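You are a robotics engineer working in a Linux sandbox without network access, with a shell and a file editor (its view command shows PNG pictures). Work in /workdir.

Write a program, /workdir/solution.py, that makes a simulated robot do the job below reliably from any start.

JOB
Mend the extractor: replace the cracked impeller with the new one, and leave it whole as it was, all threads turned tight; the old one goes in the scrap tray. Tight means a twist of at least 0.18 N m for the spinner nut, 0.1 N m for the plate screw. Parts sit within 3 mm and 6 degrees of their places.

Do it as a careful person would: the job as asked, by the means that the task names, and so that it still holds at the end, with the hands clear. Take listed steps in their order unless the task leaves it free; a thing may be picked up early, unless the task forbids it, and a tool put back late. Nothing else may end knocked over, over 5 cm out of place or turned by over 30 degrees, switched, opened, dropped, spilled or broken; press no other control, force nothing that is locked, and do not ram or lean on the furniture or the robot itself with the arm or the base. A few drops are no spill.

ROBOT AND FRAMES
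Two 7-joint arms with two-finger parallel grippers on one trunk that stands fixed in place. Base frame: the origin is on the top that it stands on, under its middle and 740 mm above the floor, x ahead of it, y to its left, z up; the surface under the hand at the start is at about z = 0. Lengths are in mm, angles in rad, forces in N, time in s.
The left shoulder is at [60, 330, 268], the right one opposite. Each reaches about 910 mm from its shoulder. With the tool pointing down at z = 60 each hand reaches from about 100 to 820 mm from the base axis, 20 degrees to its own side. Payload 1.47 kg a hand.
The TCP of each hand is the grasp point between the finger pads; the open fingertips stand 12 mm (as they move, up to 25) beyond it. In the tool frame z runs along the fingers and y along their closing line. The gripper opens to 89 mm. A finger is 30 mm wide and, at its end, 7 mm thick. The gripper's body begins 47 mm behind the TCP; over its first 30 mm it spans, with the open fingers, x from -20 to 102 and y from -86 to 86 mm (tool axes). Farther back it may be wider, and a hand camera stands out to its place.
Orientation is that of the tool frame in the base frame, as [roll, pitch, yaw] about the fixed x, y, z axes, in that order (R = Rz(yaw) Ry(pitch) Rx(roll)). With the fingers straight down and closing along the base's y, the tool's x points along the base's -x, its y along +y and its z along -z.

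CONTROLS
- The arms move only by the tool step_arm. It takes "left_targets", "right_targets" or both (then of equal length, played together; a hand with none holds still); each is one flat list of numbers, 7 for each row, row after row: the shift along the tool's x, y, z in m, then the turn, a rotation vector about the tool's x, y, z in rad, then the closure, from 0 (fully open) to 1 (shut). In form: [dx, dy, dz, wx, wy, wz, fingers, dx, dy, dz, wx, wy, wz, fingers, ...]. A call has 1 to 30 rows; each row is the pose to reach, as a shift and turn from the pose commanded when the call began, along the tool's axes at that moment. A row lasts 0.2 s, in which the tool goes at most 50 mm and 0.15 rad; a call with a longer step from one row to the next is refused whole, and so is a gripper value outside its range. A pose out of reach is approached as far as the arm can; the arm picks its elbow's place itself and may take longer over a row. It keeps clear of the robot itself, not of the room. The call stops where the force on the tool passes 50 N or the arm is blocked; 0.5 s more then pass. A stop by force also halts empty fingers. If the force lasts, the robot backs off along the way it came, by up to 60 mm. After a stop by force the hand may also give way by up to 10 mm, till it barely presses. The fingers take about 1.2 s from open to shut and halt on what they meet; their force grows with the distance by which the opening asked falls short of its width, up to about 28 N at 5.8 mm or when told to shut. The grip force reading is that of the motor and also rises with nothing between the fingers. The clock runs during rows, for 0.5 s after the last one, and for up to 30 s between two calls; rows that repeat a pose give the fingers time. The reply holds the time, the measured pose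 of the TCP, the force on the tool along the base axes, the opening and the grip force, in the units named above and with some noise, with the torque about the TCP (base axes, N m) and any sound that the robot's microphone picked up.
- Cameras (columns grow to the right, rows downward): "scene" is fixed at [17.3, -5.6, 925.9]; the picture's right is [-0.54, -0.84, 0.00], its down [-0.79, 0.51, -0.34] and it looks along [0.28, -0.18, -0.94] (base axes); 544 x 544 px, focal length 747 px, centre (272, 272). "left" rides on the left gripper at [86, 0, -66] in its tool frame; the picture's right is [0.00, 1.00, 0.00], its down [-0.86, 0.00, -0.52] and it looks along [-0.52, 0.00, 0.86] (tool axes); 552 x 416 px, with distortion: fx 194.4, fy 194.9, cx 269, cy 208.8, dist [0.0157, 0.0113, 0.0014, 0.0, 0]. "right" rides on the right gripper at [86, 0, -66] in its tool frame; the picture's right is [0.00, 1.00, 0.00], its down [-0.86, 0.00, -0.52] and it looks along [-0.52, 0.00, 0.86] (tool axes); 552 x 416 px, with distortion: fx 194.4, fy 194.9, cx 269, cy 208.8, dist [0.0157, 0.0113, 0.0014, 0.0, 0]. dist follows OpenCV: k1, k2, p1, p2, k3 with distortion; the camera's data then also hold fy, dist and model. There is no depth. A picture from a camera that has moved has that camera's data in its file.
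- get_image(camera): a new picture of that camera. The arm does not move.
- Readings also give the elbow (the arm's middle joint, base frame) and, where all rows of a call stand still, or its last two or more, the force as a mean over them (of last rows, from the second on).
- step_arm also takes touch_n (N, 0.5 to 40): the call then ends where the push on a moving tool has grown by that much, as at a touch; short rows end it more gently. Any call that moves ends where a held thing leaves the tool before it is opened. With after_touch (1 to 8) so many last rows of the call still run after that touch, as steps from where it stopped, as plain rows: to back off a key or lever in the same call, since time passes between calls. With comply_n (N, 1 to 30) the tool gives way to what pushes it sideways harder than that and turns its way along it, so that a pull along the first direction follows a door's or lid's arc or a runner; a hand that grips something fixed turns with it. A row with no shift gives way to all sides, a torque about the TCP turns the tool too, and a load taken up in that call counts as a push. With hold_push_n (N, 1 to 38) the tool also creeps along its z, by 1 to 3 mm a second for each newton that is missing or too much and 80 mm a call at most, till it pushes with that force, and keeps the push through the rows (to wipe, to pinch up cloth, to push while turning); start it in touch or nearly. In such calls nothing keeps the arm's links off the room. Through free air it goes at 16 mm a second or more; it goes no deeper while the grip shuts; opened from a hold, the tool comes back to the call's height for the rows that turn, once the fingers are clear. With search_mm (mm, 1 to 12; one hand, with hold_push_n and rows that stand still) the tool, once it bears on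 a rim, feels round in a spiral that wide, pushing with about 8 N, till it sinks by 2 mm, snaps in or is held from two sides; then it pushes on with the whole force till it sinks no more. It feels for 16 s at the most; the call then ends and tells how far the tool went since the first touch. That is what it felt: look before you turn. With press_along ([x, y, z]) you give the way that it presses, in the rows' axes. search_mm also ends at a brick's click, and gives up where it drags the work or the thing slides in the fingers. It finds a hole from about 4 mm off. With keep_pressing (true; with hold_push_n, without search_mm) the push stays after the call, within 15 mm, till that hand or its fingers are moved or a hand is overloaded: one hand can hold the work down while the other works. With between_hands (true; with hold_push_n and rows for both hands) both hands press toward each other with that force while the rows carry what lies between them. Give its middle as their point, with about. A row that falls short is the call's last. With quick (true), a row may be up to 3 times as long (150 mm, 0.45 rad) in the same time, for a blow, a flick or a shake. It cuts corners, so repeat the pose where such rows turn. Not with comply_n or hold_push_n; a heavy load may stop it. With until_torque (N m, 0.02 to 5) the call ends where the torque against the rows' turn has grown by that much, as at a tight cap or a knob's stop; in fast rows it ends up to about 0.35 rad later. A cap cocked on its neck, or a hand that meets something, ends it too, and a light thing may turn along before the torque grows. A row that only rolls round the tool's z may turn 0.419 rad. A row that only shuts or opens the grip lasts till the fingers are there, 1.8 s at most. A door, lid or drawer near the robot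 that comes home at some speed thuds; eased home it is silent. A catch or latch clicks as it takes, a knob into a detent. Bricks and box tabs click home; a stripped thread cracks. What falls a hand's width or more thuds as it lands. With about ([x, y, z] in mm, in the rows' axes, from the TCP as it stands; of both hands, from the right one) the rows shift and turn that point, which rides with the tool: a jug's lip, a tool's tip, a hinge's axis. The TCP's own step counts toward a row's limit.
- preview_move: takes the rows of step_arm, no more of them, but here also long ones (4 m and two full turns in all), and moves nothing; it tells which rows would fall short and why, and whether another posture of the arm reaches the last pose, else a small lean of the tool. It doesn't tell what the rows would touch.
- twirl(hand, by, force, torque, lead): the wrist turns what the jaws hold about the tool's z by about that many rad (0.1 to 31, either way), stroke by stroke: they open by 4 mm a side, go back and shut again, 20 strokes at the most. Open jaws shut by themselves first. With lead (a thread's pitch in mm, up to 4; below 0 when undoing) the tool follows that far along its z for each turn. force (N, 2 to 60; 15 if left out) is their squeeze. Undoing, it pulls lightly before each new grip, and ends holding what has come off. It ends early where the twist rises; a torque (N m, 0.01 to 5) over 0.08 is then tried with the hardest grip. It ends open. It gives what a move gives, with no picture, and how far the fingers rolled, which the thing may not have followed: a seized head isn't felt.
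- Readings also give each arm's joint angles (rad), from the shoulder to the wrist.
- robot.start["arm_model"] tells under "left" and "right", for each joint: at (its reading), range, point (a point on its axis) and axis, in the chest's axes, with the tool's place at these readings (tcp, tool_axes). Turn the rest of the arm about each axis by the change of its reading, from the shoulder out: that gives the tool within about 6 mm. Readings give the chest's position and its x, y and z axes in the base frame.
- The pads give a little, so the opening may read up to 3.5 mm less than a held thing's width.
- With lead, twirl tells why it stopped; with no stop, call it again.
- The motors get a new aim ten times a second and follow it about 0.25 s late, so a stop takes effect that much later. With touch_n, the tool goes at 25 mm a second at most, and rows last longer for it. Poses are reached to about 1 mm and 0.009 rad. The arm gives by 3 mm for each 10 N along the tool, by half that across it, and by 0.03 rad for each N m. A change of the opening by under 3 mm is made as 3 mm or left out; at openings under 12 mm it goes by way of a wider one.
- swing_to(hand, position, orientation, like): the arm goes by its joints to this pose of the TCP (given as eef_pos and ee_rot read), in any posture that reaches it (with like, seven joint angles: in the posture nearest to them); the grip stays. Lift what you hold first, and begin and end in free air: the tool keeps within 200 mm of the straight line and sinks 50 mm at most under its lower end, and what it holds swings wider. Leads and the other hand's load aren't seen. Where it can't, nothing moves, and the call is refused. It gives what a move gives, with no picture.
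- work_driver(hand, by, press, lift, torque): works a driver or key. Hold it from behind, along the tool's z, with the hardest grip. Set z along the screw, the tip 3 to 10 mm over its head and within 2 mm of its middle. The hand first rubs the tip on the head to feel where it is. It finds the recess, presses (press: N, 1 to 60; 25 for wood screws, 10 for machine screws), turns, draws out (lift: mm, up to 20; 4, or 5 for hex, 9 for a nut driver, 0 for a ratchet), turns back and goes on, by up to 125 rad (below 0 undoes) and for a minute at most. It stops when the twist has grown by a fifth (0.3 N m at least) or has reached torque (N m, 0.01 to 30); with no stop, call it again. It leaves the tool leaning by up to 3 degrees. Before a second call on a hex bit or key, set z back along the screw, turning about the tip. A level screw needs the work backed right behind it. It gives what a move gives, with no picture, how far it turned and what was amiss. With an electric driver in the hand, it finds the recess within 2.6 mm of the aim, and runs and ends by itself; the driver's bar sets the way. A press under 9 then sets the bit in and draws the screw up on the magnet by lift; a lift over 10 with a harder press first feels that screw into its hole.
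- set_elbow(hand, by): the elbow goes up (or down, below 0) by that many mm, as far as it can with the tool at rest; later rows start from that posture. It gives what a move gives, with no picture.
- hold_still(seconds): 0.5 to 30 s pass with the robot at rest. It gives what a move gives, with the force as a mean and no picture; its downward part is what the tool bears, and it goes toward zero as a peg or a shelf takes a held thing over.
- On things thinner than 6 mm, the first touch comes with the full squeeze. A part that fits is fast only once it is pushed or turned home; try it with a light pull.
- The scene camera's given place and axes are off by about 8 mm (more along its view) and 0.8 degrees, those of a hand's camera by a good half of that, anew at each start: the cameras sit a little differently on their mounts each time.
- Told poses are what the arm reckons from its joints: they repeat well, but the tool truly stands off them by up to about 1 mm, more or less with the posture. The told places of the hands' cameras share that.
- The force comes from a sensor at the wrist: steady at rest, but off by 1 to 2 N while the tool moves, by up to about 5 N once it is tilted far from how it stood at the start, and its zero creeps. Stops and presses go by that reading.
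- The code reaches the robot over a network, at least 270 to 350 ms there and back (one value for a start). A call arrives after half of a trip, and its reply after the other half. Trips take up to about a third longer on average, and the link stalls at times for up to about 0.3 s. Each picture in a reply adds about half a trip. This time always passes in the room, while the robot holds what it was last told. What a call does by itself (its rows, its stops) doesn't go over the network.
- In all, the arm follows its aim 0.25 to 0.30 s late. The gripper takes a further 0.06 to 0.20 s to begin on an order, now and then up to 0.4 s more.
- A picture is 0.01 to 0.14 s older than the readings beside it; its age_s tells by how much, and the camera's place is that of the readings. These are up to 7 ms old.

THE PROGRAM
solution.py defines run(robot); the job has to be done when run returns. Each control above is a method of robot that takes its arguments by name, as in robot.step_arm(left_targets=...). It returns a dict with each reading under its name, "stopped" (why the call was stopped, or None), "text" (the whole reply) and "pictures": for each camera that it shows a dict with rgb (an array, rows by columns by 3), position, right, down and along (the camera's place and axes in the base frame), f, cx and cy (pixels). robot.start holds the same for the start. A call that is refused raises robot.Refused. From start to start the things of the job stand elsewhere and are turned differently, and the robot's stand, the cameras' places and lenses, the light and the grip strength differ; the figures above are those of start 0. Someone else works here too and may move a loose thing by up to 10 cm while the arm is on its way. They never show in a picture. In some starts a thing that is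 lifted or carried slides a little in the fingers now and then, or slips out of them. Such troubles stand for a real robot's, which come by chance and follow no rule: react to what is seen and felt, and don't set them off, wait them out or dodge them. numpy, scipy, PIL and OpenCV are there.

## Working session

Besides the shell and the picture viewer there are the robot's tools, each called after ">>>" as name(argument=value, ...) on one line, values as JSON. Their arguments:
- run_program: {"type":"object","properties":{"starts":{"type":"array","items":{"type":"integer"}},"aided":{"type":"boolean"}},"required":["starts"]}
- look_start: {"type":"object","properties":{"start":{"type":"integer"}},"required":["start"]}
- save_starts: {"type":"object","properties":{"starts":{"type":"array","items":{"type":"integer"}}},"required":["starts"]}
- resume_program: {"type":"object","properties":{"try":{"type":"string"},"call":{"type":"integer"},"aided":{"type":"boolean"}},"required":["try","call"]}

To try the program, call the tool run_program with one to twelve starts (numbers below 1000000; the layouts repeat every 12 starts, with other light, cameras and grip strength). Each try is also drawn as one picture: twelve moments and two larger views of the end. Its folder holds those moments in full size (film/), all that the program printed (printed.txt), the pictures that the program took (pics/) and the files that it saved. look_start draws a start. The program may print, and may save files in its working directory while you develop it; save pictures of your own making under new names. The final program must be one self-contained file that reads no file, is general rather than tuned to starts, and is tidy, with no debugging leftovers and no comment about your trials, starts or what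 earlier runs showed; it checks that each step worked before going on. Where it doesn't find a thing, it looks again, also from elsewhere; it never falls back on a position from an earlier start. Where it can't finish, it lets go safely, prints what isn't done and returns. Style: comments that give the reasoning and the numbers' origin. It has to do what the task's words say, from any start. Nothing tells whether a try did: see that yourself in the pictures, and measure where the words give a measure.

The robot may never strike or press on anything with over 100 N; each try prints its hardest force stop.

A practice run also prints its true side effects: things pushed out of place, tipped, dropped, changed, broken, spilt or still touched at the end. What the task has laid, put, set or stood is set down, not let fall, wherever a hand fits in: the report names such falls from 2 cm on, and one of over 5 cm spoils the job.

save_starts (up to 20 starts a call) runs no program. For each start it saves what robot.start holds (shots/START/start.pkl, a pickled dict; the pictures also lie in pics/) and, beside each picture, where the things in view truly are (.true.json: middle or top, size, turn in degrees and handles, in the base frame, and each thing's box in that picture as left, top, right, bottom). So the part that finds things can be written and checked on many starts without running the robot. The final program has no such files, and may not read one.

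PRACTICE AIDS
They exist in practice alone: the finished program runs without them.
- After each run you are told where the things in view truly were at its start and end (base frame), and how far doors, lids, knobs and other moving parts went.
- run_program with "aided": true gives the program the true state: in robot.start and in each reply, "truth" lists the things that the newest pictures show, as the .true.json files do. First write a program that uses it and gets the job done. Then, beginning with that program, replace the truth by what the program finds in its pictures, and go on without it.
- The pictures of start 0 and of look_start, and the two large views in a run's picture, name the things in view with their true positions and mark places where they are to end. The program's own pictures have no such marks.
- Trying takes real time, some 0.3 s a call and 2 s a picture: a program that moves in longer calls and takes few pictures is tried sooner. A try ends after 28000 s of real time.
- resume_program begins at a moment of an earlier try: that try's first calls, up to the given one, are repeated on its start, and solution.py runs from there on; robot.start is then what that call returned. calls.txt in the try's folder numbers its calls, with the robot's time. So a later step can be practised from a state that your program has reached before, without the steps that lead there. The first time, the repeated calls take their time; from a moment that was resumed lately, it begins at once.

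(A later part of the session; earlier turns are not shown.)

```bash
cd /workdir; cat src/d_room.py; cat dev/wrap.py; cat build.sh; cat dev/h.py; cat dev/x_seat3.py
```

```text
# ---------------------------------------------------------------------------------- the room

MAP = grid((160, 0), (500, 760), 5, 0)  # all of the table that a hand can reach
EASEL = (210.0, 193.0, 265.0)  # the leaflet's easel: half width, depth, height


def table_map(views):
    """Which cells of MAP show bare table, and which were seen at all.

    The table's colour is the commonest one ahead of the robot. Ratios of colours stay the same
    in shadow, and tell it from the stand and everything white. The floor is much like it, so the
    map ends where the smooth area does: at the step in brightness along the table's edges.
    """
    ahead = (MAP[..., 0] > 100) & (MAP[..., 0] < 340) & (np.abs(MAP[..., 1]) < 450)
    seen, bare, smooth = np.zeros((3, *MAP.shape[:2]))
    for view in views:
        pixels = view.project(MAP)
        visible = view.sees(pixels)
        image = np.log(cv2.GaussianBlur(view.rgb, (0, 0), 1.2) + 5)
        steps = view.sample(cv2.morphologyEx(image[..., 1], cv2.MORPH_GRADIENT, np.ones((5, 5))), pixels)
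        red, green, blue = np.moveaxis(view.sample(image, pixels), -1, 0)
        colour = np.stack([red - green, green - blue, green], -1)
        off = colour - np.median(colour[visible & ahead], 0)
        alike = visible & np.all(np.abs(off - [0.01, 0.01, -0.25]) < [0.055, 0.08, 0.8], -1)
        seen += visible
        bare += alike
        smooth += alike & (steps < 0.09)

    def area(votes):  # a cell may be hidden from most sides
        cells = ndimage.binary_opening(votes >= np.maximum(0.3 * seen, 1), np.ones((4, 4)))
        labels, _ = ndimage.label(cells)
        return np.isin(labels, labels[ahead & cells])

    core = area(smooth)
    rows, columns = (np.flatnonzero(core.sum(axis) > 35) for axis in (1, 0))
    bounds = np.zeros_like(core)
    bounds[rows[0]:rows[-1] + 1, columns[0]:columns[-1] + 1] = True
    return area(bare * bounds), seen > 0


def find_easel(table, seen):
    """The middle of the easel's front foot, with yaw pointing to its back, and the match's score.

    In the table map it is the one straight-edged blank of its width with table on three sides.
    """
    signs = np.where(table, -1, 1).astype(np.float32) * seen
    spots = grid((0, 0), 260, 5, 0)
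    best = (0.0, None)
    for yaw in np.arange(0, 2 * np.pi, 0.04):
        x, y = np.moveaxis(np.abs((spots @ frame(pose((0, 0), 0, yaw)))[..., :2] - [40, 0]), -1, 0)
        inside = (x < 40) & (y < EASEL[0])
        front = ~inside & (y < EASEL[0]) & (x < 70) & (spots[..., :2] @ heading(yaw) < 0)
        ends = (x < 40) & (y >= EASEL[0]) & (y < EASEL[0] + 40)
        shape = inside / inside.sum() - 0.6 * front / front.sum() - 0.4 * ends / ends.sum()
        match = cv2.filter2D(signs, -1, shape.astype(np.float32) / 2, borderType=cv2.BORDER_CONSTANT)
        cell = np.unravel_index(match.argmax(), match.shape)
        if match[cell] > best[0]:
            best = (float(match[cell]), pose(MAP[cell], 0, yaw))
    return best[1], best[0]


def find_stand(views, stand):
    """The stand's pose, and in how many pictures the driver shows in it.

    The driver is the one upright thing that is red at its cap, dark below and red again at its
    collar. The stand's base then lies on that side of it where the pictures show most wood.
    """
    votes = 0
    for view in views:
        pixels = [view.project(MAP + [0, 0, z]) for z in (205, 160, 124)]
        cap, shank, collar = (view.sample(view.plane("red"), p) for p in pixels)
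        dark = 110 + view.sample(view.plane("dark"), pixels[1])
        likeness = np.min([cap / 70, collar / 50, dark / 30, (30 - shank) / 20], 0).clip(0, 1) * view.sees(pixels[0])
        votes += cv2.blur(cv2.dilate(cv2.blur(np.float32(likeness), (3, 3)), np.ones((4, 4), np.uint8)), (4, 4))
    bore = MAP[np.unravel_index(votes.argmax(), votes.shape)]
    base = grid((0, 0), stand.half - 5, 8, 12).reshape(-1, 3)

    def wood(at):
        pixels = [(view, view.project(place(at, base))) for view in views]
        return np.mean(np.concatenate([[0]] + [view.sample(view.plane("wood"), p)[view.sees(p)] for view, p in pixels]))

    poses = [compose(pose(bore, 0, yaw), pose(np.negative(BORE), 0, 0)) for yaw in np.arange(-np.pi, np.pi, 0.1)]
    return max(poses, key=wood), float(votes.max())


def find_spout(views, at):
    """Of the four quarter turns of the fan's pose, the one that puts the spout where the pictures show it."""
    x, y, half_x, half_y, top = SPOUT
    spots = grid((x, y + 8), (half_x + 14, half_y + 6), 3, top).reshape(-1, 3)
    out = np.max(np.abs(spots[:, :2] - [x, y]) - [half_x, half_y], 1)

    def contrast(turned):
        gains = [0]
        for view in views:
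            pixels = view.project(place(turned, spots))
            white, seen = view.sample(view.plane("white"), pixels), view.sees(pixels)
            if seen.mean() > 0.8:
                gains.append(white[seen & (out < -4)].mean() - white[seen & (out > 4)].mean())
        return np.mean(gains)

    return max((at + [0, 0, 0, k * QUARTER, 0, 0] for k in range(4)), key=contrast)


def hand_balls(width):
    """Balls (x, y, height over the TCP, radius) that fill the hand, its camera and the wrist."""
    side, tip = width / 2, 15 - finger_reach(width)
    return np.array([(0, s * y, z, r) for s in (-1, 1) for y, z, r in
                     ((side, tip, 15), (side + 8, 22, 16), (side + 22, 47, 22), (34, 85, 32))]
                    + [(0, 0, 78, 42), (0, 0, 125, 48), (0, 0, 175, 48), (0, 0, 235, 52),
                       (86, 0, 70, 22), (60, 0, 108, 18)], float)


def arm_balls(arm, poses, width):
    """Centres (pose, ball, xyz) and radii of balls on the hand and the forearm, and the arm's slack.

    The slack is how far each pose lies inside the arm's range, in mm or the like. The wrist
    stands 247 over the TCP and 76 toward the shoulder; upper arm and forearm are 298 and 351
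    long. With the wrist under 150 from the shoulder the elbow is at its stop, and the arm then
    swings it out sideways, where these balls no longer tell where it is.
    """
    axes, hand = frame(poses), hand_balls(width)
    up = axes[..., 2]
    wrist = poses[:, :3] + 247 * up
    out = (wrist - arm.shoulder) * [1, 1, 0]
    radius = np.linalg.norm(out, axis=1)
    out /= radius[:, None] + 1e-9
    azimuth = np.arctan2(out[:, 1], out[:, 0])
    wrist -= 76 * (out - np.sum(out * up, 1, keepdims=True) * up)
    offset = wrist - arm.shoulder
    span = np.linalg.norm(offset, axis=1)
    rise = (np.arctan2(offset[:, 2], np.sum(offset * out, 1))
            + np.arccos(np.clip((298 ** 2 + span ** 2 - 351 ** 2) / (2 * 298 * span), -1, 1)))
    elbow = arm.shoulder + 298 * (np.cos(rise)[:, None] * out + np.sin(rise)[:, None] * [0, 0, 1])
    forearm = wrist[:, None] + np.linspace(0, 1, 5)[:, None] * (elbow - wrist)[:, None]
    centres = np.concatenate([poses[:, None, :3] + hand[:, :3] @ axes.transpose(0, 2, 1), forearm], 1)
    twist = np.abs(poses[:, 3] - azimuth)
    slack = np.min([640 - span, 2 * (span - 150), 600 * (2.66 - rise), 100 * (3.3 - twist), 100 * (2.7 - np.abs(azimuth))], 0)
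    return centres, np.r_[hand[:, 3], np.full(5, 58.0)], slack


def rod_distance(points, a, b):
    a, along = np.array(a, float), np.subtract(b, a)
    t = np.clip((points - a) @ along / (along @ along), 0, 1)
    return np.linalg.norm(points - a - t[..., None] * along, axis=-1)


def base_distance(points, arm):
    return rod_distance(points, arm.shoulder * [1, 1, 0], arm.shoulder + [0, 0, 20]) - 66


class Room:
    """Everything that a hand or its load must keep clear of."""

    def __init__(self, arms, parts):
        self.arms, self.parts = arms, parts
        self.easel = self.table = None
        self.walls = (-np.inf, np.inf, np.inf)
        self.known_free = max(arm.aim[0] for arm in arms) + 50  # no wall stands where a hand started

    def survey(self, views):
        """Maps the table's top and the easel, once the parts are known."""
        self.easel, self.walls = None, (-np.inf, np.inf, np.inf)
        self.table, seen = table_map(views)
        hidden = self.distance(MAP) < 20
        easel, score = find_easel(self.table, seen & ~hidden)
        self.easel = easel if score > 0.72 else None
        x, y, _ = MAP[self.table].T
        self.walls = y.min(), y.max(), max(x.max(), self.known_free)  # one may stand at each edge
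        self.table |= hidden & np.all((MAP >= [x.min(), y.min(), 0]) & (MAP <= [x.max(), y.max(), 0]), -1)

    def table_room(self, points):
        """How far the points lie inside the bare table."""
        cells = np.round((points[..., 1::-1] - MAP[0, 0, 1::-1]) / 5)
        room = 5 * ndimage.distance_transform_edt(np.pad(self.table, 1))
        return ndimage.map_coordinates(room, np.moveaxis(cells + 1, -1, 0), order=0)

    def distance(self, points, near=None, bases=True):
        """From points to the nearest fixture or part, but for held parts and those stacked at near."""
        right, left, ahead = self.walls
        gaps = [points[..., 1] - right, left - points[..., 1], ahead - points[..., 0]]
        boxes = [(pose((0, 0), 0, 0), (-22, 0, 84, 45, 112))]  # the foot and plate of the robot's mast
        for part in self.parts:
            at, held = part.at, any(arm.load is part for arm in self.arms)
            if at is None or held:
                continue
            if near is None or cdist([at[:2]], np.atleast_2d(near)[:, :2]).min() > max(0.7 * part.half[0], 30):
                boxes += [(at, box) for box in part.boxes]
        for at, (x, y, half_x, half_y, top) in boxes:
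            flat = points[..., :2] - at[:2]
            out = np.stack([np.abs(flat @ heading(at[3]) - x) - half_x,
                            np.abs(flat @ heading(at[3] + QUARTER) - y) - half_y, points[..., 2] - at[2] - top])
            gaps.append(np.linalg.norm(np.maximum(out, 0), axis=0) + np.minimum(out.max(0), 0))
        if self.easel is not None:
            half, depth, height = EASEL
            flat = points[..., :2] - self.easel[:2]
            back, aside = flat @ heading(self.easel[3]), flat @ heading(self.easel[3] + QUARTER)
            over = (points[..., 2] * depth - back * height) / np.hypot(depth, height)
            gaps.append(np.max([np.abs(aside) - half, over, -back, points[..., 2] - height], 0) - 5)
        gaps.append(rod_distance(points, (0, 0, 100), (-150, 0, 800)) - 24)  # the mast's pole
        gaps += [base_distance(points, arm) for arm in self.arms if bases]
        return np.min(gaps, 0)

    def clearance(self, arm, poses, width, near=None, other=None, with_load=False):
        """How much room the arm has in each pose, with the other hand at rest or at (pose, width)."""
        poses = np.atleast_2d(poses)
        centres, radii, slack = arm_balls(arm, poses, width)
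        if with_load and arm.load is not None:
            outline = place(arm.held, arm.load.outline)
            centres = np.concatenate([poses[:, None, :3] + outline @ frame(poses).transpose(0, 2, 1), centres], 1)
            radii = np.r_[np.zeros(len(outline)), radii]
        other_pose, other_width = other or (arm.other.rest, OPEN)
        theirs, sizes, _ = arm_balls(arm.other, other_pose[None], other_width)
        # Its upper arm starts from a link that stands out toward the robot's middle.
        link = arm.other.shoulder + [*(80 * heading(arm.other.azimuth(other_pose) - arm.other.side * QUARTER)), 5]
        theirs = np.vstack([theirs[0], np.linspace(link, theirs[0, -1], 4)])
        between = cdist(centres.reshape(-1, 3), theirs) - np.r_[sizes, np.full(4, 60)]
        own = base_distance(centres, arm)
        own[:, -5:] = np.inf  # the forearm folds over its own base as far as the elbow's stop lets it
        gaps = np.min([self.distance(centres, near, bases=False), own, base_distance(centres, arm.other),
                       between.min(1).reshape(own.shape)], 0) - radii
        return np.minimum(gaps.min(1), slack)

    def routes(self, arm, start, goal, width, other):
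        """Clear ways past the other hand at (pose, width) as lists of corners, the quickest first; low ones for a load."""
        def room(poses):
            return self.clearance(arm, poses, width, other=other, with_load=True).min()

        margin = min(12.0, room([start, goal]) - 1)
        low, top = sorted([start[2], goal[2]])
        levels = [top] + [z for z in np.arange(100, 420, 40.0) if z > low and abs(z - top) > 10]
        ways = [[start, goal], [start, at_height(start, goal[2]), goal], [start, at_height(goal, start[2]), goal]]
        widest = max(abs(start[1]), abs(goal[1]), 330)
        for z in levels:
            ends = at_height(start, z), at_height(goal, z)
            ways.append([start, *ends, goal])
            for x in (150, 230, 310, 390):
                for y in np.arange(-480.0, 481, 80):
                    if abs(y) <= widest:
                        for yaw in ((start[3] + goal[3]) / 2, arm.azimuth((x, y))):
                            ways.append([start, ends[0], pose((x, y), z, yaw), ends[1], goal])

        def cost(way):
            steps = np.diff(way, axis=0)
            rows = np.maximum(np.linalg.norm(steps[:, :3], axis=1) / 40, np.linalg.norm(steps[:, 3:], axis=1) / 0.14)
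            return np.sum(rows + 1.5 * (rows > 0)) + (way[1][2] / 15 if arm.load is not None and len(way) > 3 else 0)

        for way in sorted(ways, key=cost):
            if room(way) >= margin and room(polyline(way, 15, 0.15)) >= margin:
                yield way

    def free_spots(self, arm, part, near, turn):
        """Poses for the part on bare table, within the arm's easy reach, nearest to near first.

        turn is the part's yaw in the hand, which faces away from its shoulder, more or less.
        """
        spots = MAP[::4, ::4].reshape(-1, 3)
        reach = arm.radius(spots.T)
        spots = spots[(reach > 220) & (reach < 620) & (spots[:, 0] > 80) & (self.table_room(spots) > 50)]
        poses = np.array([pose(spot, 0, arm.azimuth(spot) + turn + aside) for spot in spots for aside in (0, 0.5, -0.5)])
        poses = poses.reshape(-1, 6)
        cover = np.vstack([part.outline, part.outline / 2, [(0, 0, 0)]])
        cover = poses[:, None, :3] + cover @ frame(poses).transpose(0, 2, 1)
        room = np.minimum(self.table_room(cover), self.distance(cover)).min(1, initial=40)
        cost = np.linalg.norm(poses[:, :2] - near[:2], axis=1) - 6 * room
        for at in poses[np.argsort(cost + 1e4 * (room < 18), kind="stable")][:np.sum(room >= 18)]:
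            tool = pose(at, part.grip_height, at[3] - turn)
            if self.clearance(arm, [tool, tool + [0, 0, 90, 0, 0, 0]], OPEN).min() > 20:
                yield at

    def slides(self, housing, margin):
        """Ways along which the fan can be slid, as lists of shifts from where it is, the shortest first."""
        start, shifts = housing.pose, grid((0, 0), 200, 10, 0)
        outline = place(start, np.vstack([housing.outline, square(SPOUT[2:4], 0, 3)[0] + [*SPOUT[:2], 0]]))
        points = shifts[:, :, None] + outline
        room, first = self.distance(points, start).min(-1), (len(shifts) // 2,) * 2
        free = (room >= min(room[first] - 1, margin)) & (self.table_room(points) > 0).all(-1)
        ways = [[first]]
        for way in ways:
            yield [pose(shifts[cell], 0, 0) for cell in way]
            for step in ((0, 1), (1, 0), (0, -1), (-1, 0), (1, 1), (-1, 1), (1, -1), (-1, -1)):
                cell = tuple(np.clip(np.add(way[-1], step), 0, len(shifts) - 1))
                if free[cell] and cell != first:
                    free[cell] = False
                    ways.append([*way, cell])




# ======================= development wrapper (not part of the final program) =======================
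import pickle, time, traceback, sys
np.set_printoptions(precision=2, suppress=True, linewidth=220)
_print = print; LOG = open("log.txt", "w")
def print(*a, **k):
    _print(*a, file=LOG, flush=True)
    if str(a[0]).startswith(("While", "== FAIL", "== CRASH", "== DONE", "Not done")): _print(*a)
SHOTS = []; TRUTH = {}; STATE = {}
TN = {"screw": "plate screw", "housing": "fan housing", "grille": "fan grille", "plate": "inlet plate", "nut": "spinner nut", "old impeller": "cracked impeller",
      "new impeller": "new impeller", "tray": "scrap tray", "stand": "screwdriver stand", "driver": "cross screwdriver"}
def fp(p): return "(%.1f %.1f %.1f y%.1f l%.1f,%.1f)" % (*p[:3], *np.degrees(p[3:6]))
_play, _look, _fit, _search, _reaches = Arm.play, Arm.look, fit, search, Arm.reaches
CALLS = [0]
class Counting:
    def __init__(s, r): s.r = r; s.start = r.start; s.Refused = r.Refused
    def __getattr__(s, n):
        f = getattr(s.r, n)
        def g(**k):
            out = f(**k); CALLS[0] += 1; STATE["last"] = out
            return out
        return g
def play(self, poses, **o):
    who = [f.name for f in traceback.extract_stack(limit=5)[:-1] if f.name not in ("move", "rise", "wait", "<lambda>", "roll")][-1]
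    try:
        return _play(self, poses, **o)
    except self.robot.Refused as e: print("    refused", str(e)[:150]); raise
    finally:
        r = self.reply; heard = " ".join(x for x in r["text"].split("\n") if x.startswith("heard"))
        print("  #%d t%.0f %s %s n%d %s %s F%s Mz%.2f w%.1f J%d/%d/%d %s %s" % (CALLS[0], r["clock"], self.name[0], who, len(np.atleast_2d(poses)),
              ",".join("%s%g" % (k[0], v) for k, v in o.items() if k != "press_along"), fp(self.pose), np.round(self.read("ft_force"), 1), self.read("moment")[2], self.width, *np.degrees(self.read("joint angles")[1:4]),
              (r["stopped"] or "")[11:75], heard), flush=True)
def look(self):
    v = _look(self); r = STATE["last"]; P = dict(r["pictures"][self.name])
    P.update(cam=self.name, pose=v.tool, w=self.width, truth=r.get("truth"), mount=self.mount.copy(), call=CALLS[0], step=STATE.get("step"),
             load=self.load and self.load.name, held=None if self.load is None else self.held.copy(), who=[f.name for f in traceback.extract_stack(limit=7)[:-1]])
    SHOTS.append(P); TRUTH.clear()
    for t in r.get("truth") or []:
        if "centre" in t: TRUTH.setdefault(t["name"], []).append(t)
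    if "plate screw" in TRUTH and STATE.get("step", 0) > 1: print("      screws", [(t["centre"], t["foot_top_z"], t["tilt"]) for t in TRUTH["plate screw"]])
    return v
def fit(views, part, guess, *a, **k):
    t0 = time.process_time(); p, s = _fit(views, part, guess, *a, **k); e = ""
    for t in sorted(TRUTH.get(TN.get(part.name), []), key=lambda t: np.linalg.norm(p[:2] - t["centre"][:2]))[:1]:
        c = np.array(t["centre"][:2], float); y = np.radians(t["yaw"])
        if part.name == "housing": c -= 17 * heading(y + QUARTER)
        mid = place(p, (0, 0, part.height / 2))
        e = "err %s dyaw %.1f true z %s tilt %s" % (mid[:2] - c, np.degrees(wrap(p[3] - y, QUARTER)) if part.period else 0, t["foot_top_z"], t["tilt"])
    print("    fit[%d] %s x%d %s share %.2f moved %.1f %s" % (len(SHOTS) - 1, part.name, len(views), fp(p), s, np.linalg.norm((p - guess)[:3]), e), flush=True)
    return p, s
def search(views, part, *a):
    p, s = _search(views, part, *a); print("    search %s %s %.2f" % (part.name, fp(p), s)); return p, s
def reaches(self, way):
    ok = _reaches(self, way)
    if not ok: print("    unreachable", self.name, len(way), fp(way[-1]), STATE["last"]["text"][:150].replace("\n", " | "))
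    return ok
Arm.play, Arm.look, Arm.reaches = play, look, reaches
def snapshot(job):
    return dict(seat=job.nut.seat.copy(), parts={p.name: p.pose for p in job.room.parts}, arms={a.name: dict(mount=a.mount.copy(), aim=a.aim.copy(), opening=a.opening, load=a.load and a.load.name, held=a.held) for a in job.arms},
                room=(job.room.easel, job.room.table, job.room.walls), job={k: (v.copy() if isinstance(v, (list, np.ndarray)) else v) for k, v in vars(job).items() if k in KEEP})
KEEP = ("caught", "tight", "turns", "closed", "levels", "nut_on", "slid", "driver_turn")
def run(robot):
    robot = Counting(robot); job = Job(robot); snaps = {}; first = 0
    if RESUME:
        first = RESUME[1]; S = pickle.loads(RESUME[0])
        for p in job.room.parts: p.pose = S["parts"][p.name]
        for a in job.arms:
            d = S["arms"][a.name]; a.mount[:] = d["mount"]; a.aim = d["aim"]; a.opening = d["opening"]; a.held = d["held"]
            a.load = next((p for p in job.room.parts if p.name == d["load"]), None)
        job.room.easel, job.room.table, job.room.walls = S["room"]; vars(job).update(S["job"]); job.nut.seat = S["seat"]
    try:
        for k, (name, step) in enumerate(job.steps()):
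            if k < first: continue
            if k >= STOP: break
            STATE["step"] = k; snaps[k] = (CALLS[0], pickle.dumps(snapshot(job)))
            print("== STEP %d %s at call %d cpu %.0f" % (k, name, CALLS[0], time.process_time()), flush=True)
            if not job.attempt(name, step):
                print("== FAILED", name); break
            if k == 0: print("   easel", job.room.easel, "sides", job.room.walls, "fan", fp(job.housing.pose), "mounts", [a.mount * [1, 1, 1, 57.3, 57.3, 57.3] for a in job.arms])
        else: print("== DONE")
    except Exception: print("== CRASH"); print(traceback.format_exc()); _print(traceback.format_exc()[-500:])
    snaps["end"] = (CALLS[0], pickle.dumps(snapshot(job)))
    pickle.dump(SHOTS, open("shots.pkl", "wb")); pickle.dump(snaps, open("snaps.pkl", "wb"))
#!/bin/bash
# build.sh final | build.sh STOP [run start step]
cd /workdir
if [ "$1" = final ]; then cat src/*.py > solution.py; else
cat src/*.py dev/wrap.py > solution.py
echo "STOP = ${1:-99}" >> solution.py
if [ -n "$2" ]; then python3 - "$2" "$3" "$4" >> solution.py <<'P'
import sys,pickle
r,s,k=map(int,sys.argv[1:4]); c,b=pickle.load(open(f'/workdir/runs/{r:03d}_start{s}/snaps.pkl','rb'))[k]
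print('RESUME =',(b,k)); print('call',c,file=sys.stderr)
P
else echo "RESUME = None" >> solution.py; fi; fi
python3 -m pyflakes solution.py 2>/dev/null; python3 -c "import ast;ast.parse(open('/workdir/solution.py').read())"
import sys,glob,pickle,json,time
import numpy as np, cv2
np.set_printoptions(precision=2, suppress=True, linewidth=220)
def shots(run,start=None):
    return pickle.load(open(sorted(glob.glob(f'/workdir/runs/{run:03d}_start{start if start is not None else "*"}/shots.pkl'))[0],'rb'))
def save(fn,ims,cols):
    ims=[np.dstack([i]*3) if i.ndim==2 else i for i in ims]
    h=max(i.shape[0] for i in ims);w=max(i.shape[1] for i in ims)
    W=np.zeros((h*((len(ims)+cols-1)//cols),w*cols,3),np.uint8)
    for k,i in enumerate(ims): W[h*(k//cols):h*(k//cols)+i.shape[0],w*(k%cols):w*(k%cols)+i.shape[1]]=np.clip(i,0,255)
    cv2.imwrite(fn,W[...,::-1])
def truth(S,name):
    for P in S:
        for t in P.get('truth') or []:
            if t['name']==name and 'centre' in t: return np.r_[t['centre'],t['yaw']]
def src(*names):
    for n in names: exec(compile(open(glob.glob(f'/workdir/src/{n}*.py')[0]).read(),n,'exec'),globals())
def view(P,mount=None):
    o=np.array(P['position']);C=np.array([P['right'],P['down'],P['along']]).T
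    a=np.arctan2(.52,.854); M=np.array([[0,1,0],[-np.cos(a),0,-np.sin(a)],[-np.sin(a),0,np.cos(a)]]).T
    tool=P['pose'] if 'pose' in P else pose_of(P['p'],P['R']@FLIP,0)
    return View(P,tool,P['w'],np.zeros(6) if mount is None else mount)
def draw(v,part,p,scale=2,box=None):
    im=cv2.resize(v.rgb.astype(np.uint8),None,fx=scale,fy=scale,interpolation=cv2.INTER_CUBIC)
    im[cv2.resize(v.clear,None,fx=scale,fy=scale)==0,2]=255
    eye=(v.camera()[0]-p[:3])@frame(p); allp=[]
    for e in part.edges:
        pts=e.points
        if e.foot is not None: pts=np.where((np.sum((eye-pts)*e.normals,1)>0)[:,None],e.foot,pts)
        uv=(v.project(place(p,pts))+.5)*scale-.5; allp.append(uv)
        for q in uv: cv2.circle(im,(int(q[0]*8),int(q[1]*8)),10,(255,0,255),-1,cv2.LINE_AA,3)
    if box:
        c=np.vstack(allp).mean(0); im=cv2.getRectSubPix(im,(box,box),(float(c[0]),float(c[1])))
    return im
def fake(tool,w=89,rgb=None):
    a=np.arctan2(.52,.854); M=np.array([[0,1,0],[-np.cos(a),0,-np.sin(a)],[-np.sin(a),0,np.cos(a)]]).T
    R=frame(tool)@FLIP; C=R@M
    P=dict(rgb=np.zeros((416,552,3),np.uint8) if rgb is None else rgb,position=tool[:3]+R@[86.4,0,-66.6],right=C[:,0],down=C[:,1],along=C[:,2],f=194.4,fy=194.9,cx=269,cy=208.8,dist=[0.0157,0.0113,0.0014,0,0])
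    return View(P,tool,w,np.zeros(6))
def unproject(v,uv):
    K=np.array([[v.focal[0],0,v.centre[0]],[0,v.focal[1],v.centre[1]],[0,0,1]]); o,C=v.camera()
    xy=cv2.undistortPoints(np.array(uv,float).reshape(-1,1,2),K,v.dist).reshape(-1,2); d=np.c_[xy,np.ones(len(xy))]@C.T
    return o,d
def onplane(v,uv,p,axis,val):
    o,d=unproject(v,uv); F=frame(p); o=(o-p[:3])@F; d=d@F
    return o+d*((val-o[axis])/d[:,axis])[:,None]
def flat(v,p,z,half,cell):
    G=grid((0,0),half,cell,z); return v.sample(v.rgb,v.project(place(p,G)))[::-1]
class Stub:
    class Refused(Exception): pass
    def __init__(s): s.start=pickle.load(open(sorted(glob.glob('/workdir/shots/*/start.pkl'))[0],'rb'))
def offjob(run,start,k='end'):
    job=Job(Stub()); S=pickle.loads(pickle.load(open(f'/workdir/runs/{run:03d}_start{start}/snaps.pkl','rb'))[k][1])
    for p in job.room.parts: p.pose=S['parts'].get(p.name)
    for a in job.arms:
        d=S['arms'][a.name]; a.mount[:]=d['mount']; a.aim=a.rest.copy(); a.opening=89
    job.room.easel,job.room.table,w=S['room']
    job.room.walls=w if len(w)==3 else (*w,max(MAP[job.room.table][:,0].max(),595 if start%12==4 else 0))
    if run<=35:
        e,w=job.room.easel,job.room.walls; job.room.easel=None; job.room.walls=(-1e9,1e9,1e9); x,y,_=MAP[job.room.table].T
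        job.room.table|=(job.room.distance(MAP)<20)&np.all((MAP>=[x.min(),y.min(),0])&(MAP<=[x.max(),y.max(),0]),-1); job.room.easel,job.room.walls=e,w
    vars(job).update(S['job']); return job

_stray = Job.screws_stray
def stray(self, arm, hanging):
    d = _stray(self, arm, hanging)
    print("X   stray %.1f z %.1f" % (d, arm.load_pose()[2]), [(int(t["centre"][2]), t["tilt"]) for t in TRUTH.get("plate screw", [])], [(t["centre"][2] - 7, t["tilt"]) for t in TRUTH.get("inlet plate", [])])
    return d
Job.screws_stray = stray
def xplate(job):
    for k in range(3):
        print("X trial", k)
        job.attempt("x on", job.put_on_plate)
        def off():
            if job.plate.aside: return
            arms = [arm for arm in job.arms if job.can_park(arm, job.plate)]
            arm = job.fetch(job.plate, lambda: (way for way in job.choices(job.plate) if way[0] in arms))
            print("X   end", [(int(t["centre"][2]), t["tilt"]) for t in TRUTH.get("plate screw", [])], [(t["centre"][2] - 7, t["tilt"]) for t in TRUTH.get("inlet plate", [])])
            arm.rise(14, 1); job.lift(arm, CARRY + 8); job.park(arm)
        job.attempt("x off", off)
_take = Job.take_off_nut
def take(self):
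    if not STATE.get("xdone"): STATE["xdone"] = 1; xplate(self)
    return _take(self)
Job.take_off_nut = take
```

```bash
cd /workdir; ls dev | tr '\n' ' '; echo; cat dev/x_seat.py dev/x_seat2.py | head -150; cat dev/lg.sh
```

```text
a.png all0.py cam0.py dry.py e1.py e10.py e11.py e12.py e13.py e14.py e15.py e16.py e17.py e18.py e19.py e2.py e20.py e21.py e22.py e23.py e24.py e25.py e26.py e27.py e28.py e29.py e3.py e30.py e31.py e32.py e33.py e34.py e35.py e36.py e37.py e38.py e39.py e4.py e40.py e41.py e42.py e43.py e44.py e45.py e46.py e47.py e48.py e49.py e5.py e50.py e6.py e60.py e7.py e70.py e71.py e72.py e73.py e74.py e75.py e76.py e8.py e9.py ed.py fit0.py h.py kin0.py lg.sh lib0.py m33.pkl m34.pkl p1.py p2.py p3.py p4.py p5.py p6.py p70.py p71.py pecks.pkl probes src_035 src_039 src_042 v1.png v1.py v2.png wrap.py x_jam.py x_rest.py x_seat.py x_seat2.py x_seat3.py 

def xseat(job):
    robot = job.arms[0].robot
    rng = np.random.default_rng(int(abs(job.housing.pose[:2]).sum()))
    arm = job.fetch(job.plate, lambda: job.choices(job.plate, lambda _: at_height(job.housing.pose, 52)))
    def T(tag):
        r = robot.get_image(camera="scene"); tr = list(r["truth"]); r = robot.get_image(camera=arm.name); tr += r["truth"]
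        sc = {tuple(t["centre"]): t["tilt"] for t in tr if t["name"] == "plate screw"}
        pl = [(t["centre"], t["tilt"], t["foot_top_z"]) for t in tr if t["name"] == "inlet plate"][:1]
        print("X", tag, "screws", [(c[2], t) for c, t in sc.items()], "plate", pl)
        return max(list(sc.values()) + [0])
    def S(tag):
        print("X   %-8s z %.1f aim %.1f F %s Mz %.2f" % (tag, arm.load_pose()[2], compose(arm.aim, arm.held)[2], np.round(arm.read("ft_force"), 1), arm.read("moment")[2]))
    def relax():
        p = arm.pose; arm.move(pose(p, arm.aim[2], p[3], arm.aim[4:]))
    def circle(radius, depth):
        angles = np.linspace(0, 2 * np.pi, 17); steps = np.zeros((17, 6))
        steps[:, :2], steps[:, 3] = heading(angles).T, 0.010 * np.sin(3 * angles)
        mid = at_height(arm.aim, arm.pose[2] - depth)
        arm.play(polyline([arm.aim, mid, *arm.carrying(compose(mid, arm.held) + radius * steps), mid, mid], turn=0.14))
    def old(at):
        arm.align(arm.carrying(at_height(at, RIM + 4)))
        for radius in (1.0, 1.5, 2.2, 3.0, 0):
            d = job.lower(arm, at); S("lower")
            if d < 2.5 or not radius: return d < 2.5
            job.wiggle(arm, radius, 0.014); S("wiggle")
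    def gentle(at):
        arm.align(arm.carrying(at_height(at, RIM + 3)))
        for radius in (1.0, 1.5, 2.2, 3.0, 0):
            d = job.lower(arm, at, 2.5, 1.0); S("lower")
            if d < 1.5 or not radius: return d < 2.5
            circle(radius if d > 7.5 else 0.5, 1.5); S("circle"); relax()
    def fine(at):
        arm.align(arm.carrying(at_height(at, RIM + 2)))
        for n in range(14):
            arm.rise(-1.0); S("step")
            if arm.push > 5: break
        arm.rise(RIM + 5 - arm.load_pose()[2], 2.5)
        return gentle(at)
    at = at_height(job.housing.pose, 52); at[3] = compose(arm.aim, arm.held)[3]
    T("first")
    rough = int(abs(job.housing.pose[0])) % 3 == 0
    for trial in range(15):
        if arm.rise(RIM + 10 - arm.load_pose()[2], 2.5, touch_n=7): S("STUCK"); T("stuck"); break
        off = np.r_[rng.normal(0, 0.9, 2), 0, rng.normal(0, 0.006), 0, 0]
        way = fine if trial < 2 else old if trial >= (5 if rough else 10) else gentle
        print("X trial", trial, way.__name__, np.round(off[:4] * [1, 1, 1, 57.3], 1))
        ok = way(at + off); arm.grip(89)
        tilt = T("after %s %s" % (way.__name__, ok))
        job.locate(arm, job.housing) if False else None
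        p = arm.load_pose(); tool = pose(arm.pose, 72.5, arm.pose[3]); arm.move(tool); arm.grip(0); relax()
        at = pose(arm.pose, 52, arm.pose[3] + arm.held[3]); arm.held = compose(inverse(arm.pose), at)
        if trial % 4 == 3 or not ok:
            arm.grip(89); arm.load = None; arm.rise(HOVER, 15)
            arm = job.fetch(job.plate, lambda: job.choices(job.plate, lambda _: at_height(job.housing.pose, 52)))
            at = at_height(job.housing.pose, 52); at[3] = compose(arm.aim, arm.held)[3]
        if tilt > 12:
            arm.rise(8.5, 1.0); T("lifted 8.5"); job.lower(arm, at, 2.5, 1.0)
            if T("down again") > 12:
                arm.rise(20, 2.5); arm.play([arm.aim + [3 * (-1) ** k, 3 * (-1) ** (k // 2), 0, 0, 0, 0] for k in range(12)] + [arm.aim])
                if T("shaken") > 12: break
    arm.grip(89); arm.load = None; arm.rise(HOVER, 15)
_steps = Job.steps
def steps(self):
    s = _steps(self); return s[:3] + [("xseat", lambda: xseat(self))]
Job.steps = steps
_attempt = Job.attempt
Job.attempt = lambda self, name, step: self.works(name, step) if name == "xseat" else _attempt(self, name, step)

def xseat(job):
    robot = job.arms[0].robot
    rng = np.random.default_rng(int(abs(job.housing.pose[:2]).sum()))
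    def get(): return job.fetch(job.plate, lambda: job.choices(job.plate, lambda _: at_height(job.housing.pose, 52)))
    arm = get()
    def T(tag, look=True):
        if look: arm.look()
        sc = sorted(((np.r_[t["centre"]] - job.housing.pose[:3]) @ frame(job.housing.pose)).round().tolist() + [t["tilt"]] for t in TRUTH.get("plate screw", []))
        pl = [(t["centre"][2] - 7, t["tilt"]) for t in TRUTH.get("inlet plate", [])]
        print("X   %-12s z %.1f F %.1f screws %s plate %s" % (tag, arm.load_pose()[2] if arm.load else 0, arm.push, [[int(v) for v in s] for s in sc], pl))
        return max([s[3] for s in sc] + [0])
    def S(tag): print("X   %-12s z %.1f F %s %s" % (tag, arm.load_pose()[2], np.round(arm.read("ft_force"), 1), " ".join(x for x in arm.reply["text"].split("\n") if x.startswith("heard"))))
    def press(at, first=True):
        if first: arm.align(arm.carrying(at_height(at, RIM + 2.5)))
        for radius in (0.5, 1.0, 1.5, 2.2, 3.0):
            job.wiggle(arm, radius, 0.010); S("wiggle")
            if arm.load_pose()[2] < 54.5: return True
        return False
    def fine(at):
        arm.align(arm.carrying(at_height(at, RIM + 2.5)))
        for z in (59.5, 56.5):
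            arm.rise(z - compose(arm.aim, arm.held)[2], 0.7); T("down")
            if arm.push > 2: break
        return press(at, False)
    def old(at):
        try: job.seat(arm, at, RIM + 4)
        except Trouble: return False
        return True
    def pinch():
        H = job.housing.pose
        for sx in (1, -1):
            for turn in (0.6, -0.6, 0.6):
                S0 = place(H, (61.2 * sx, 0, 0)); out = H[3] + (0 if sx > 0 else np.pi) + turn
                spot = S0[:2] + 6 * heading(out)
                yaws = [arm.unwound(spot, out + k * np.pi) for k in (0, 1)]
                yaw = max(yaws, key=lambda y: min(job.room.clearance(arm, pose(spot, 88, y), 32, H)[0], 25) - 3 * abs(y - arm.aim[3]))
                tool = pose(spot, 62.8 + finger_reach(16), yaw)
                if not job.travel(arm, at_height(tool, tool[2] + 14), 32, [tool]): print("X   no way to pinch"); continue
                arm.align(at_height(tool, tool[2] + 9))
                hit = arm.rise(-9, 3, touch_n=3)
                if not hit: arm.grip(12); arm.grip(32)
                arm.rise(14, 5)
                T("pinch%+d %s" % (sx, "HIT" if hit else ""))
    at = at_height(job.housing.pose, 52); at[3] = compose(arm.aim, arm.held)[3]
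    T("first"); recovered = 0
    for trial in range(13):
        if trial == 1:
            arm.rise(5, 1.0)
            for n in range(11):
                arm.rise(1.0); S("yank")
        arm.rise(RIM + 12 - compose(arm.aim, arm.held)[2], 1.0)
        try: job.check_load(arm)
        except Trouble as e: print("X   load", e)
        tilt = T("lifted", False)
        off = np.r_[rng.normal(0, 0.5, 2), 0, rng.normal(0, 0.004), 0, 0]
        way = old if trial >= 10 else (fine, press)[trial % 2]
        print("X trial", trial, way.__name__, np.round(off[:4] * [1, 1, 1, 57.3], 1), "before", tilt)
        ok = way(at + off); arm.move(arm.pose); arm.grip(89)
        tilt = T("after " + str(ok))
        if tilt > 12:
            arm.load = None; arm.rise(HOVER, 15); job.locate(arm, job.housing); pinch(); arm.rise(HOVER, 15)
            recovered += 1
            if T("cured?") > 12 or recovered > 2: break
        if tilt > 12 or not ok or trial % 4 == 3:
            if arm.load: arm.load = None; arm.rise(HOVER, 15)
            arm = get(); at = at_height(job.housing.pose, 52); at[3] = compose(arm.aim, arm.held)[3]
        else:
            arm.move(pose(arm.pose, 72.5, arm.pose[3])); arm.grip(0)
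            arm.held = inverse(pose((0, 0), 20.5, -arm.held[3])); job.check_load(arm); at = pose(arm.load_pose(), 52, arm.load_pose()[3]); arm.move(arm.pose)
    arm.grip(89); arm.load = None; arm.rise(HOVER, 15)
_steps = Job.steps
def steps(self):
    s = _steps(self); return s[:3] + [("xseat", lambda: xseat(self))]
Job.steps = steps
_attempt = Job.attempt
Job.attempt = lambda self, name, step: self.works(name, step) if name == "xseat" else _attempt(self, name, step)
#!/bin/bash
# lg.sh run start from to [exclude]
awk -v a=$3 -v b=$4 '{ if (match($0,/^  #[0-9]+/)) c=substr($0,4,RLENGTH-3)+0; if (c>=a && c<=b) print }' /workdir/runs/0$1_start$2/log.txt | grep -vE "${5:-search}" | sed 's/: the force on the tool.*/ TOUCH/; s/: the torque grew.*/ TORQ/; s/ J-\?[0-9]*\/-\?[0-9]*\/-\?[0-9]*//; s/(right hand)//; s/(left hand)//; s/^ *//; s/  */ /g' | cut -c1-170
```

```bash
cd /workdir; for s in 133 136 141 142; do echo "--- $s"; grep -E "^X|^While" runs/046_start$s/log.txt | cut -c1-110 | head -42; done
```

```text
--- 133
While undoing the plate screws: no hand can reach the driver.
X trial 0
X   stray 5.2 z 58.5 [(60, 18), (57, 0)] [(59.0, 1)]
X   stray 1.7 z 58.7 [(59, 1), (57, 0)] [(59.0, 1)]
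X   stray 2.7 z 52.2 [(57, 0), (57, 0)] [(52.0, 0)]
X   end [(57, 0), (57, 0)] [(52.0, 0)]
X trial 1
X   stray 2.0 z 58.5 [(60, 2), (57, 0)] [(59.0, 2)]
X   stray 1.4 z 51.5 [(57, 0), (57, 0)] [(52.0, 0)]
X   end [(57, 0), (57, 0)] [(52.0, 0)]
X trial 2
While x on: right hand: stopped in row 5 (right hand): the held thing left the tool; the commanded pose is now
X   stray 0.7 z 58.8 [(66, 69), (67, 78)] [(59.0, 0)]
X   stray 10.0 z 51.9 [(59, 69), (60, 78)] [(52.0, 0)]
X   stray 1.4 z 59.3 [(66, 69), (67, 78)] [(60.0, 0)]
X   stray 9.3 z 52.0 [(59, 69), (60, 78)] [(52.0, 0)]
X   stray 1.1 z 59.0 [(66, 69), (67, 78)] [(59.0, 0)]
X   stray 10.0 z 52.0 [(59, 69), (60, 78)] [(52.0, 0)]
X   stray 0.5 z 58.8 [(66, 69), (67, 78)] [(60.0, 0)]
X   stray 10.2 z 51.6 [(59, 69), (60, 78)] [(52.0, 0)]
X   stray 0.5 z 58.1 [(65, 69), (66, 78)] [(58.0, 0)]
X   stray 9.6 z 51.9 [(59, 69), (60, 78)] [(52.0, 0)]
X   stray 0.7 z 59.2 [(67, 69), (68, 78)] [(60.0, 0)]
X   stray 10.0 z 51.5 [(59, 69), (60, 78)] [(52.0, 0)]
X   stray 0.7 z 59.1 [(66, 69), (67, 78)] [(59.0, 0)]
X   stray 10.2 z 51.6 [(59, 69), (60, 78)] [(52.0, 0)]
X   stray 0.7 z 59.2 [(67, 69), (68, 78)] [(60.0, 0)]
X   stray 10.9 z 51.1 [(59, 69), (60, 78)] [(52.0, 0)]
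X   stray 4.9 z 58.9 [(66, 70), (64, 80)] [(58.0, 3)]
X   stray 0.7 z 59.3 [(65, 70), (62, 80)] [(57.0, 2)]
X   stray 1.4 z 58.8 [(66, 70), (66, 79)] [(59.0, 2)]
X   stray 8.9 z 52.9 [(59, 69), (61, 78)] [(53.0, 0)]
X   stray 1.0 z 59.3 [(66, 69), (68, 78)] [(60.0, 0)]
X   stray 10.4 z 51.9 [(59, 69), (60, 78)] [(52.0, 0)]
While x on: the plate and its screws don't go into their places.
X   stray 0.7 z 58.4 [(66, 69), (67, 78)] [(59.0, 0)]
X   stray 10.2 z 52.2 [(59, 69), (60, 78)] [(52.0, 0)]
X   stray 1.5 z 59.3 [(66, 69), (67, 78)] [(59.0, 0)]
X   stray 9.6 z 52.1 [(59, 69), (60, 78)] [(52.0, 0)]
X   stray 0.3 z 59.4 [(67, 69), (68, 78)] [(60.0, 0)]
X   stray 10.6 z 51.6 [(59, 69), (60, 78)] [(52.0, 0)]
X   stray 1.2 z 59.0 [(66, 69), (67, 78)] [(60.0, 0)]
--- 136
While undoing the plate screws: the driver slid in the fingers.
X trial 0
X   stray 4.8 z 59.4 [(57, 0), (59, 2)] [(58.0, 2)]
X   stray inf z 58.2 [(57, 0), (61, 5)] [(58.0, 3)]
X   stray 2.7 z 59.3 [(58, 1), (61, 0)] [(60.0, 1)]
X   stray 2.2 z 59.4 [(57, 0), (61, 4)] [(57.0, 2)]
X   stray 4.5 z 59.4 [(57, 0), (61, 2)] [(57.0, 2)]
X   stray 5.2 z 58.4 [(57, 0), (61, 1)] [(56.0, 2)]
X   stray 3.8 z 59.1 [(57, 0), (60, 5)] [(57.0, 2)]
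X   stray 2.7 z 58.9 [(57, 0), (60, 1)] [(59.0, 1)]
X   stray 2.6 z 59.4 [(59, 0), (61, 0)] [(60.0, 0)]
X   stray 1.5 z 58.8 [(58, 1), (60, 2)] [(59.0, 1)]
X   stray 8.4 z 51.5 [(57, 0), (53, 1)] [(52.0, 0)]
X   stray 1.7 z 59.5 [(59, 0), (61, 1)] [(60.0, 0)]
X   stray 9.4 z 51.8 [(57, 0), (53, 1)] [(52.0, 0)]
X   stray 2.4 z 57.5 [(57, 0), (59, 2)] [(58.0, 0)]
While x on: the plate and its screws don't go into their places.
X   stray 0.9 z 59.5 [(60, 0), (61, 1)] [(60.0, 0)]
X   stray 9.0 z 51.4 [(57, 0), (53, 4)] [(52.0, 0)]
X   stray 0.7 z 59.2 [(58, 0), (61, 0)] [(60.0, 0)]
X   stray inf z 51.6 [(57, 0), (52, 1)] [(52.0, 0)]
X   stray 0.7 z 59.1 [(59, 0), (60, 1)] [(60.0, 0)]
X   stray 8.3 z 51.5 [(57, 0), (53, 3)] [(52.0, 0)]
X   stray 1.1 z 58.5 [(57, 0), (61, 2)] [(59.0, 1)]
X   stray 9.3 z 52.0 [(57, 0), (53, 1)] [(52.0, 0)]
X   stray 0.7 z 58.9 [(59, 0), (60, 0)] [(60.0, 0)]
X   stray 10.2 z 51.8 [(57, 0), (53, 0)] [(52.0, 0)]
X   stray 0.7 z 57.9 [(57, 0), (59, 2)] [(59.0, 0)]
X   stray 8.8 z 51.5 [(57, 0), (53, 1)] [(52.0, 0)]
X   stray 1.1 z 57.0 [(57, 0), (59, 2)] [(58.0, 0)]
X   stray 8.9 z 51.5 [(57, 0), (53, 1)] [(52.0, 0)]
X   stray 4.1 z 59.0 [(61, 4), (57, 4)] [(60.0, 4)]
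X   stray 0.7 z 58.3 [(58, 0), (59, 1)] [(59.0, 0)]
X   stray 8.2 z 52.0 [(57, 0), (53, 1)] [(52.0, 0)]
X   stray 1.9 z 58.2 [(57, 0), (60, 1)] [(59.0, 0)]
X   stray 10.0 z 51.7 [(57, 0), (53, 2)] [(52.0, 0)]
X   stray 1.4 z 59.5 [(60, 1), (60, 3)] [(60.0, 1)]
X   stray 10.2 z 51.3 [(57, 0), (52, 0)] [(52.0, 0)]
X   stray 1.0 z 59.1 [(59, 0), (60, 2)] [(60.0, 0)]
X   stray 10.0 z 51.6 [(57, 0), (53, 3)] [(52.0, 0)]
While x on: the plate and its screws don't go into their places.
X   stray 4.1 z 59.2 [(58, 0), (68, 77)] [(60.0, 0)]
--- 141
X trial 0
X   stray 1.7 z 59.2 [(59, 0), (59, 0)] [(60.0, 0)]
X   stray 1.7 z 51.4 [(57, 0), (57, 0)] [(52.0, 0)]
X   end [(57, 0), (57, 0)] [(52.0, 0)]
X trial 1
While x on: left hand: stopped in row 6 (left hand): the held thing left the tool; the commanded pose is now t
X   stray 4.5 z 58.8 [(66, 68), (58, 0)] [(60.0, 0)]
X   stray 4.4 z 58.5 [(66, 68), (58, 0)] [(59.0, 0)]
X   stray 0.7 z 59.2 [(67, 69), (59, 1)] [(60.0, 1)]
X   stray 8.5 z 51.4 [(59, 68), (57, 0)] [(52.0, 0)]
X   stray 0.5 z 59.3 [(67, 68), (59, 0)] [(60.0, 0)]
X   stray 9.4 z 51.5 [(59, 68), (57, 0)] [(52.0, 0)]
X   stray 0.3 z 58.4 [(66, 68), (57, 0)] [(59.0, 1)]
X   stray 9.4 z 51.9 [(59, 68), (57, 0)] [(52.0, 0)]
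X   stray 1.1 z 59.3 [(67, 68), (58, 0)] [(60.0, 0)]
X   stray 9.3 z 51.7 [(59, 68), (57, 0)] [(52.0, 0)]
X   stray 1.4 z 58.6 [(67, 68), (57, 0)] [(59.0, 1)]
X   stray 9.1 z 51.5 [(59, 68), (57, 0)] [(52.0, 0)]
X   stray 1.2 z 59.3 [(67, 68), (57, 0)] [(59.0, 1)]
X   stray 9.1 z 52.1 [(59, 68), (57, 0)] [(52.0, 0)]
X   stray 1.1 z 57.9 [(66, 68), (57, 0)] [(59.0, 0)]
X   stray 9.4 z 51.4 [(59, 68), (57, 0)] [(52.0, 0)]
X   stray 1.7 z 59.1 [(68, 68), (59, 0)] [(61.0, 0)]
X   stray inf z 50.9 [(59, 68), (59, 43)] [(52.0, 0)]
X   stray 0.7 z 58.7 [(67, 68), (66, 43)] [(60.0, 0)]
X   stray 9.9 z 51.1 [(59, 68), (58, 43)] [(52.0, 0)]
X   stray 1.4 z 58.8 [(67, 68), (66, 43)] [(60.0, 0)]
X   stray 9.9 z 51.1 [(59, 68), (59, 43)] [(52.0, 0)]
While x on: the plate and its screws don't go into their places.
X   stray 0.7 z 59.4 [(67, 68), (67, 54)] [(60.0, 0)]
X   stray 11.3 z 51.2 [(59, 68), (59, 53)] [(52.0, 0)]
X   stray 0.7 z 59.1 [(67, 68), (67, 53)] [(60.0, 0)]
X   stray 9.3 z 51.1 [(59, 68), (59, 53)] [(53.0, 0)]
X   stray 0.7 z 59.3 [(66, 68), (67, 54)] [(60.0, 0)]
X   stray 11.1 z 51.2 [(59, 68), (59, 54)] [(52.0, 0)]
X   stray 5.0 z 58.5 [(66, 68), (66, 54)] [(59.0, 0)]
X   stray 0.7 z 58.7 [(66, 68), (66, 54)] [(60.0, 0)]
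X   stray 10.6 z 51.3 [(59, 68), (59, 54)] [(52.0, 0)]
X   stray 0.5 z 59.2 [(67, 68), (67, 54)] [(60.0, 1)]
X   stray 9.9 z 51.1 [(59, 68), (59, 54)] [(52.0, 0)]
X   stray 5.0 z 58.0 [(66, 68), (66, 54)] [(60.0, 0)]
X   stray 1.0 z 59.5 [(67, 68), (67, 55)] [(61.0, 0)]
--- 142
X trial 0
X   stray inf z 59.2 [(57, 0), (69, 76)] [(59.0, 2)]
X   stray 2.1 z 59.1 [(58, 1), (68, 77)] [(60.0, 1)]
X   stray 8.5 z 52.1 [(57, 0), (60, 78)] [(52.0, 0)]
X   stray 2.4 z 58.3 [(57, 0), (66, 78)] [(58.0, 0)]
X   stray 3.3 z 58.2 [(57, 0), (67, 76)] [(57.0, 2)]
X   stray 2.8 z 58.9 [(57, 0), (66, 77)] [(58.0, 1)]
X   stray 1.8 z 59.3 [(57, 0), (68, 76)] [(58.0, 2)]
X   stray 8.2 z 53.6 [(57, 0), (60, 78)] [(52.0, 0)]
X   stray 1.8 z 59.1 [(57, 0), (67, 76)] [(58.0, 2)]
X   stray 8.2 z 53.7 [(57, 0), (60, 78)] [(52.0, 0)]
X   stray 4.6 z 59.0 [(57, 0), (68, 75)] [(57.0, 2)]
X   stray 3.3 z 58.9 [(57, 0), (68, 75)] [(57.0, 3)]
X   stray 6.7 z 59.0 [(57, 0), (66, 76)] [(56.0, 2)]
X   stray 2.7 z 59.2 [(57, 0), (68, 75)] [(57.0, 3)]
X   stray 1.9 z 58.2 [(57, 0), (67, 77)] [(59.0, 0)]
X   stray 8.4 z 51.7 [(57, 0), (60, 77)] [(52.0, 0)]
While x on: the plate and its screws don't go into their places.
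X   stray inf z 58.7 [(66, 45), (68, 78)] [(60.0, 0)]
X   stray 1.0 z 58.2 [(65, 45), (67, 78)] [(59.0, 0)]
X   stray 9.4 z 51.7 [(59, 45), (60, 78)] [(52.0, 0)]
X   stray 1.1 z 58.9 [(66, 46), (67, 78)] [(59.0, 0)]
X   stray 10.1 z 52.1 [(59, 45), (60, 78)] [(52.0, 0)]
X   stray 1.5 z 59.4 [(66, 46), (67, 78)] [(59.0, 0)]
X   stray 9.0 z 52.0 [(59, 45), (60, 78)] [(52.0, 0)]
X   stray 1.2 z 59.2 [(66, 45), (67, 78)] [(59.0, 0)]
X   stray 9.9 z 51.9 [(59, 45), (60, 78)] [(52.0, 0)]
X   stray 0.7 z 59.3 [(66, 45), (68, 78)] [(60.0, 0)]
X   stray 9.9 z 51.7 [(59, 45), (60, 78)] [(52.0, 0)]
X   stray 0.3 z 59.0 [(66, 45), (68, 78)] [(60.0, 0)]
X   stray 9.4 z 51.3 [(59, 45), (60, 78)] [(52.0, 0)]
X   stray 0.7 z 58.9 [(66, 45), (68, 77)] [(60.0, 1)]
X   stray 9.4 z 51.5 [(59, 45), (60, 78)] [(52.0, 0)]
X   stray 0.3 z 59.1 [(66, 45), (68, 78)] [(60.0, 0)]
X   stray 9.4 z 51.6 [(59, 45), (60, 78)] [(52.0, 0)]
X   stray 1.7 z 58.7 [(65, 45), (67, 78)] [(59.0, 0)]
X   stray 9.8 z 52.2 [(59, 45), (60, 78)] [(52.0, 0)]
X   stray 0.5 z 59.2 [(66, 45), (68, 78)] [(60.0, 0)]
X   stray 9.5 z 51.9 [(59, 45), (60, 78)] [(52.0, 0)]
X   stray 0.7 z 59.0 [(66, 45), (67, 78)] [(59.0, 0)]
X   stray 9.7 z 51.5 [(59, 45), (60, 78)] [(52.0, 0)]
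While x on: the plate and its screws don't go into their places.
```

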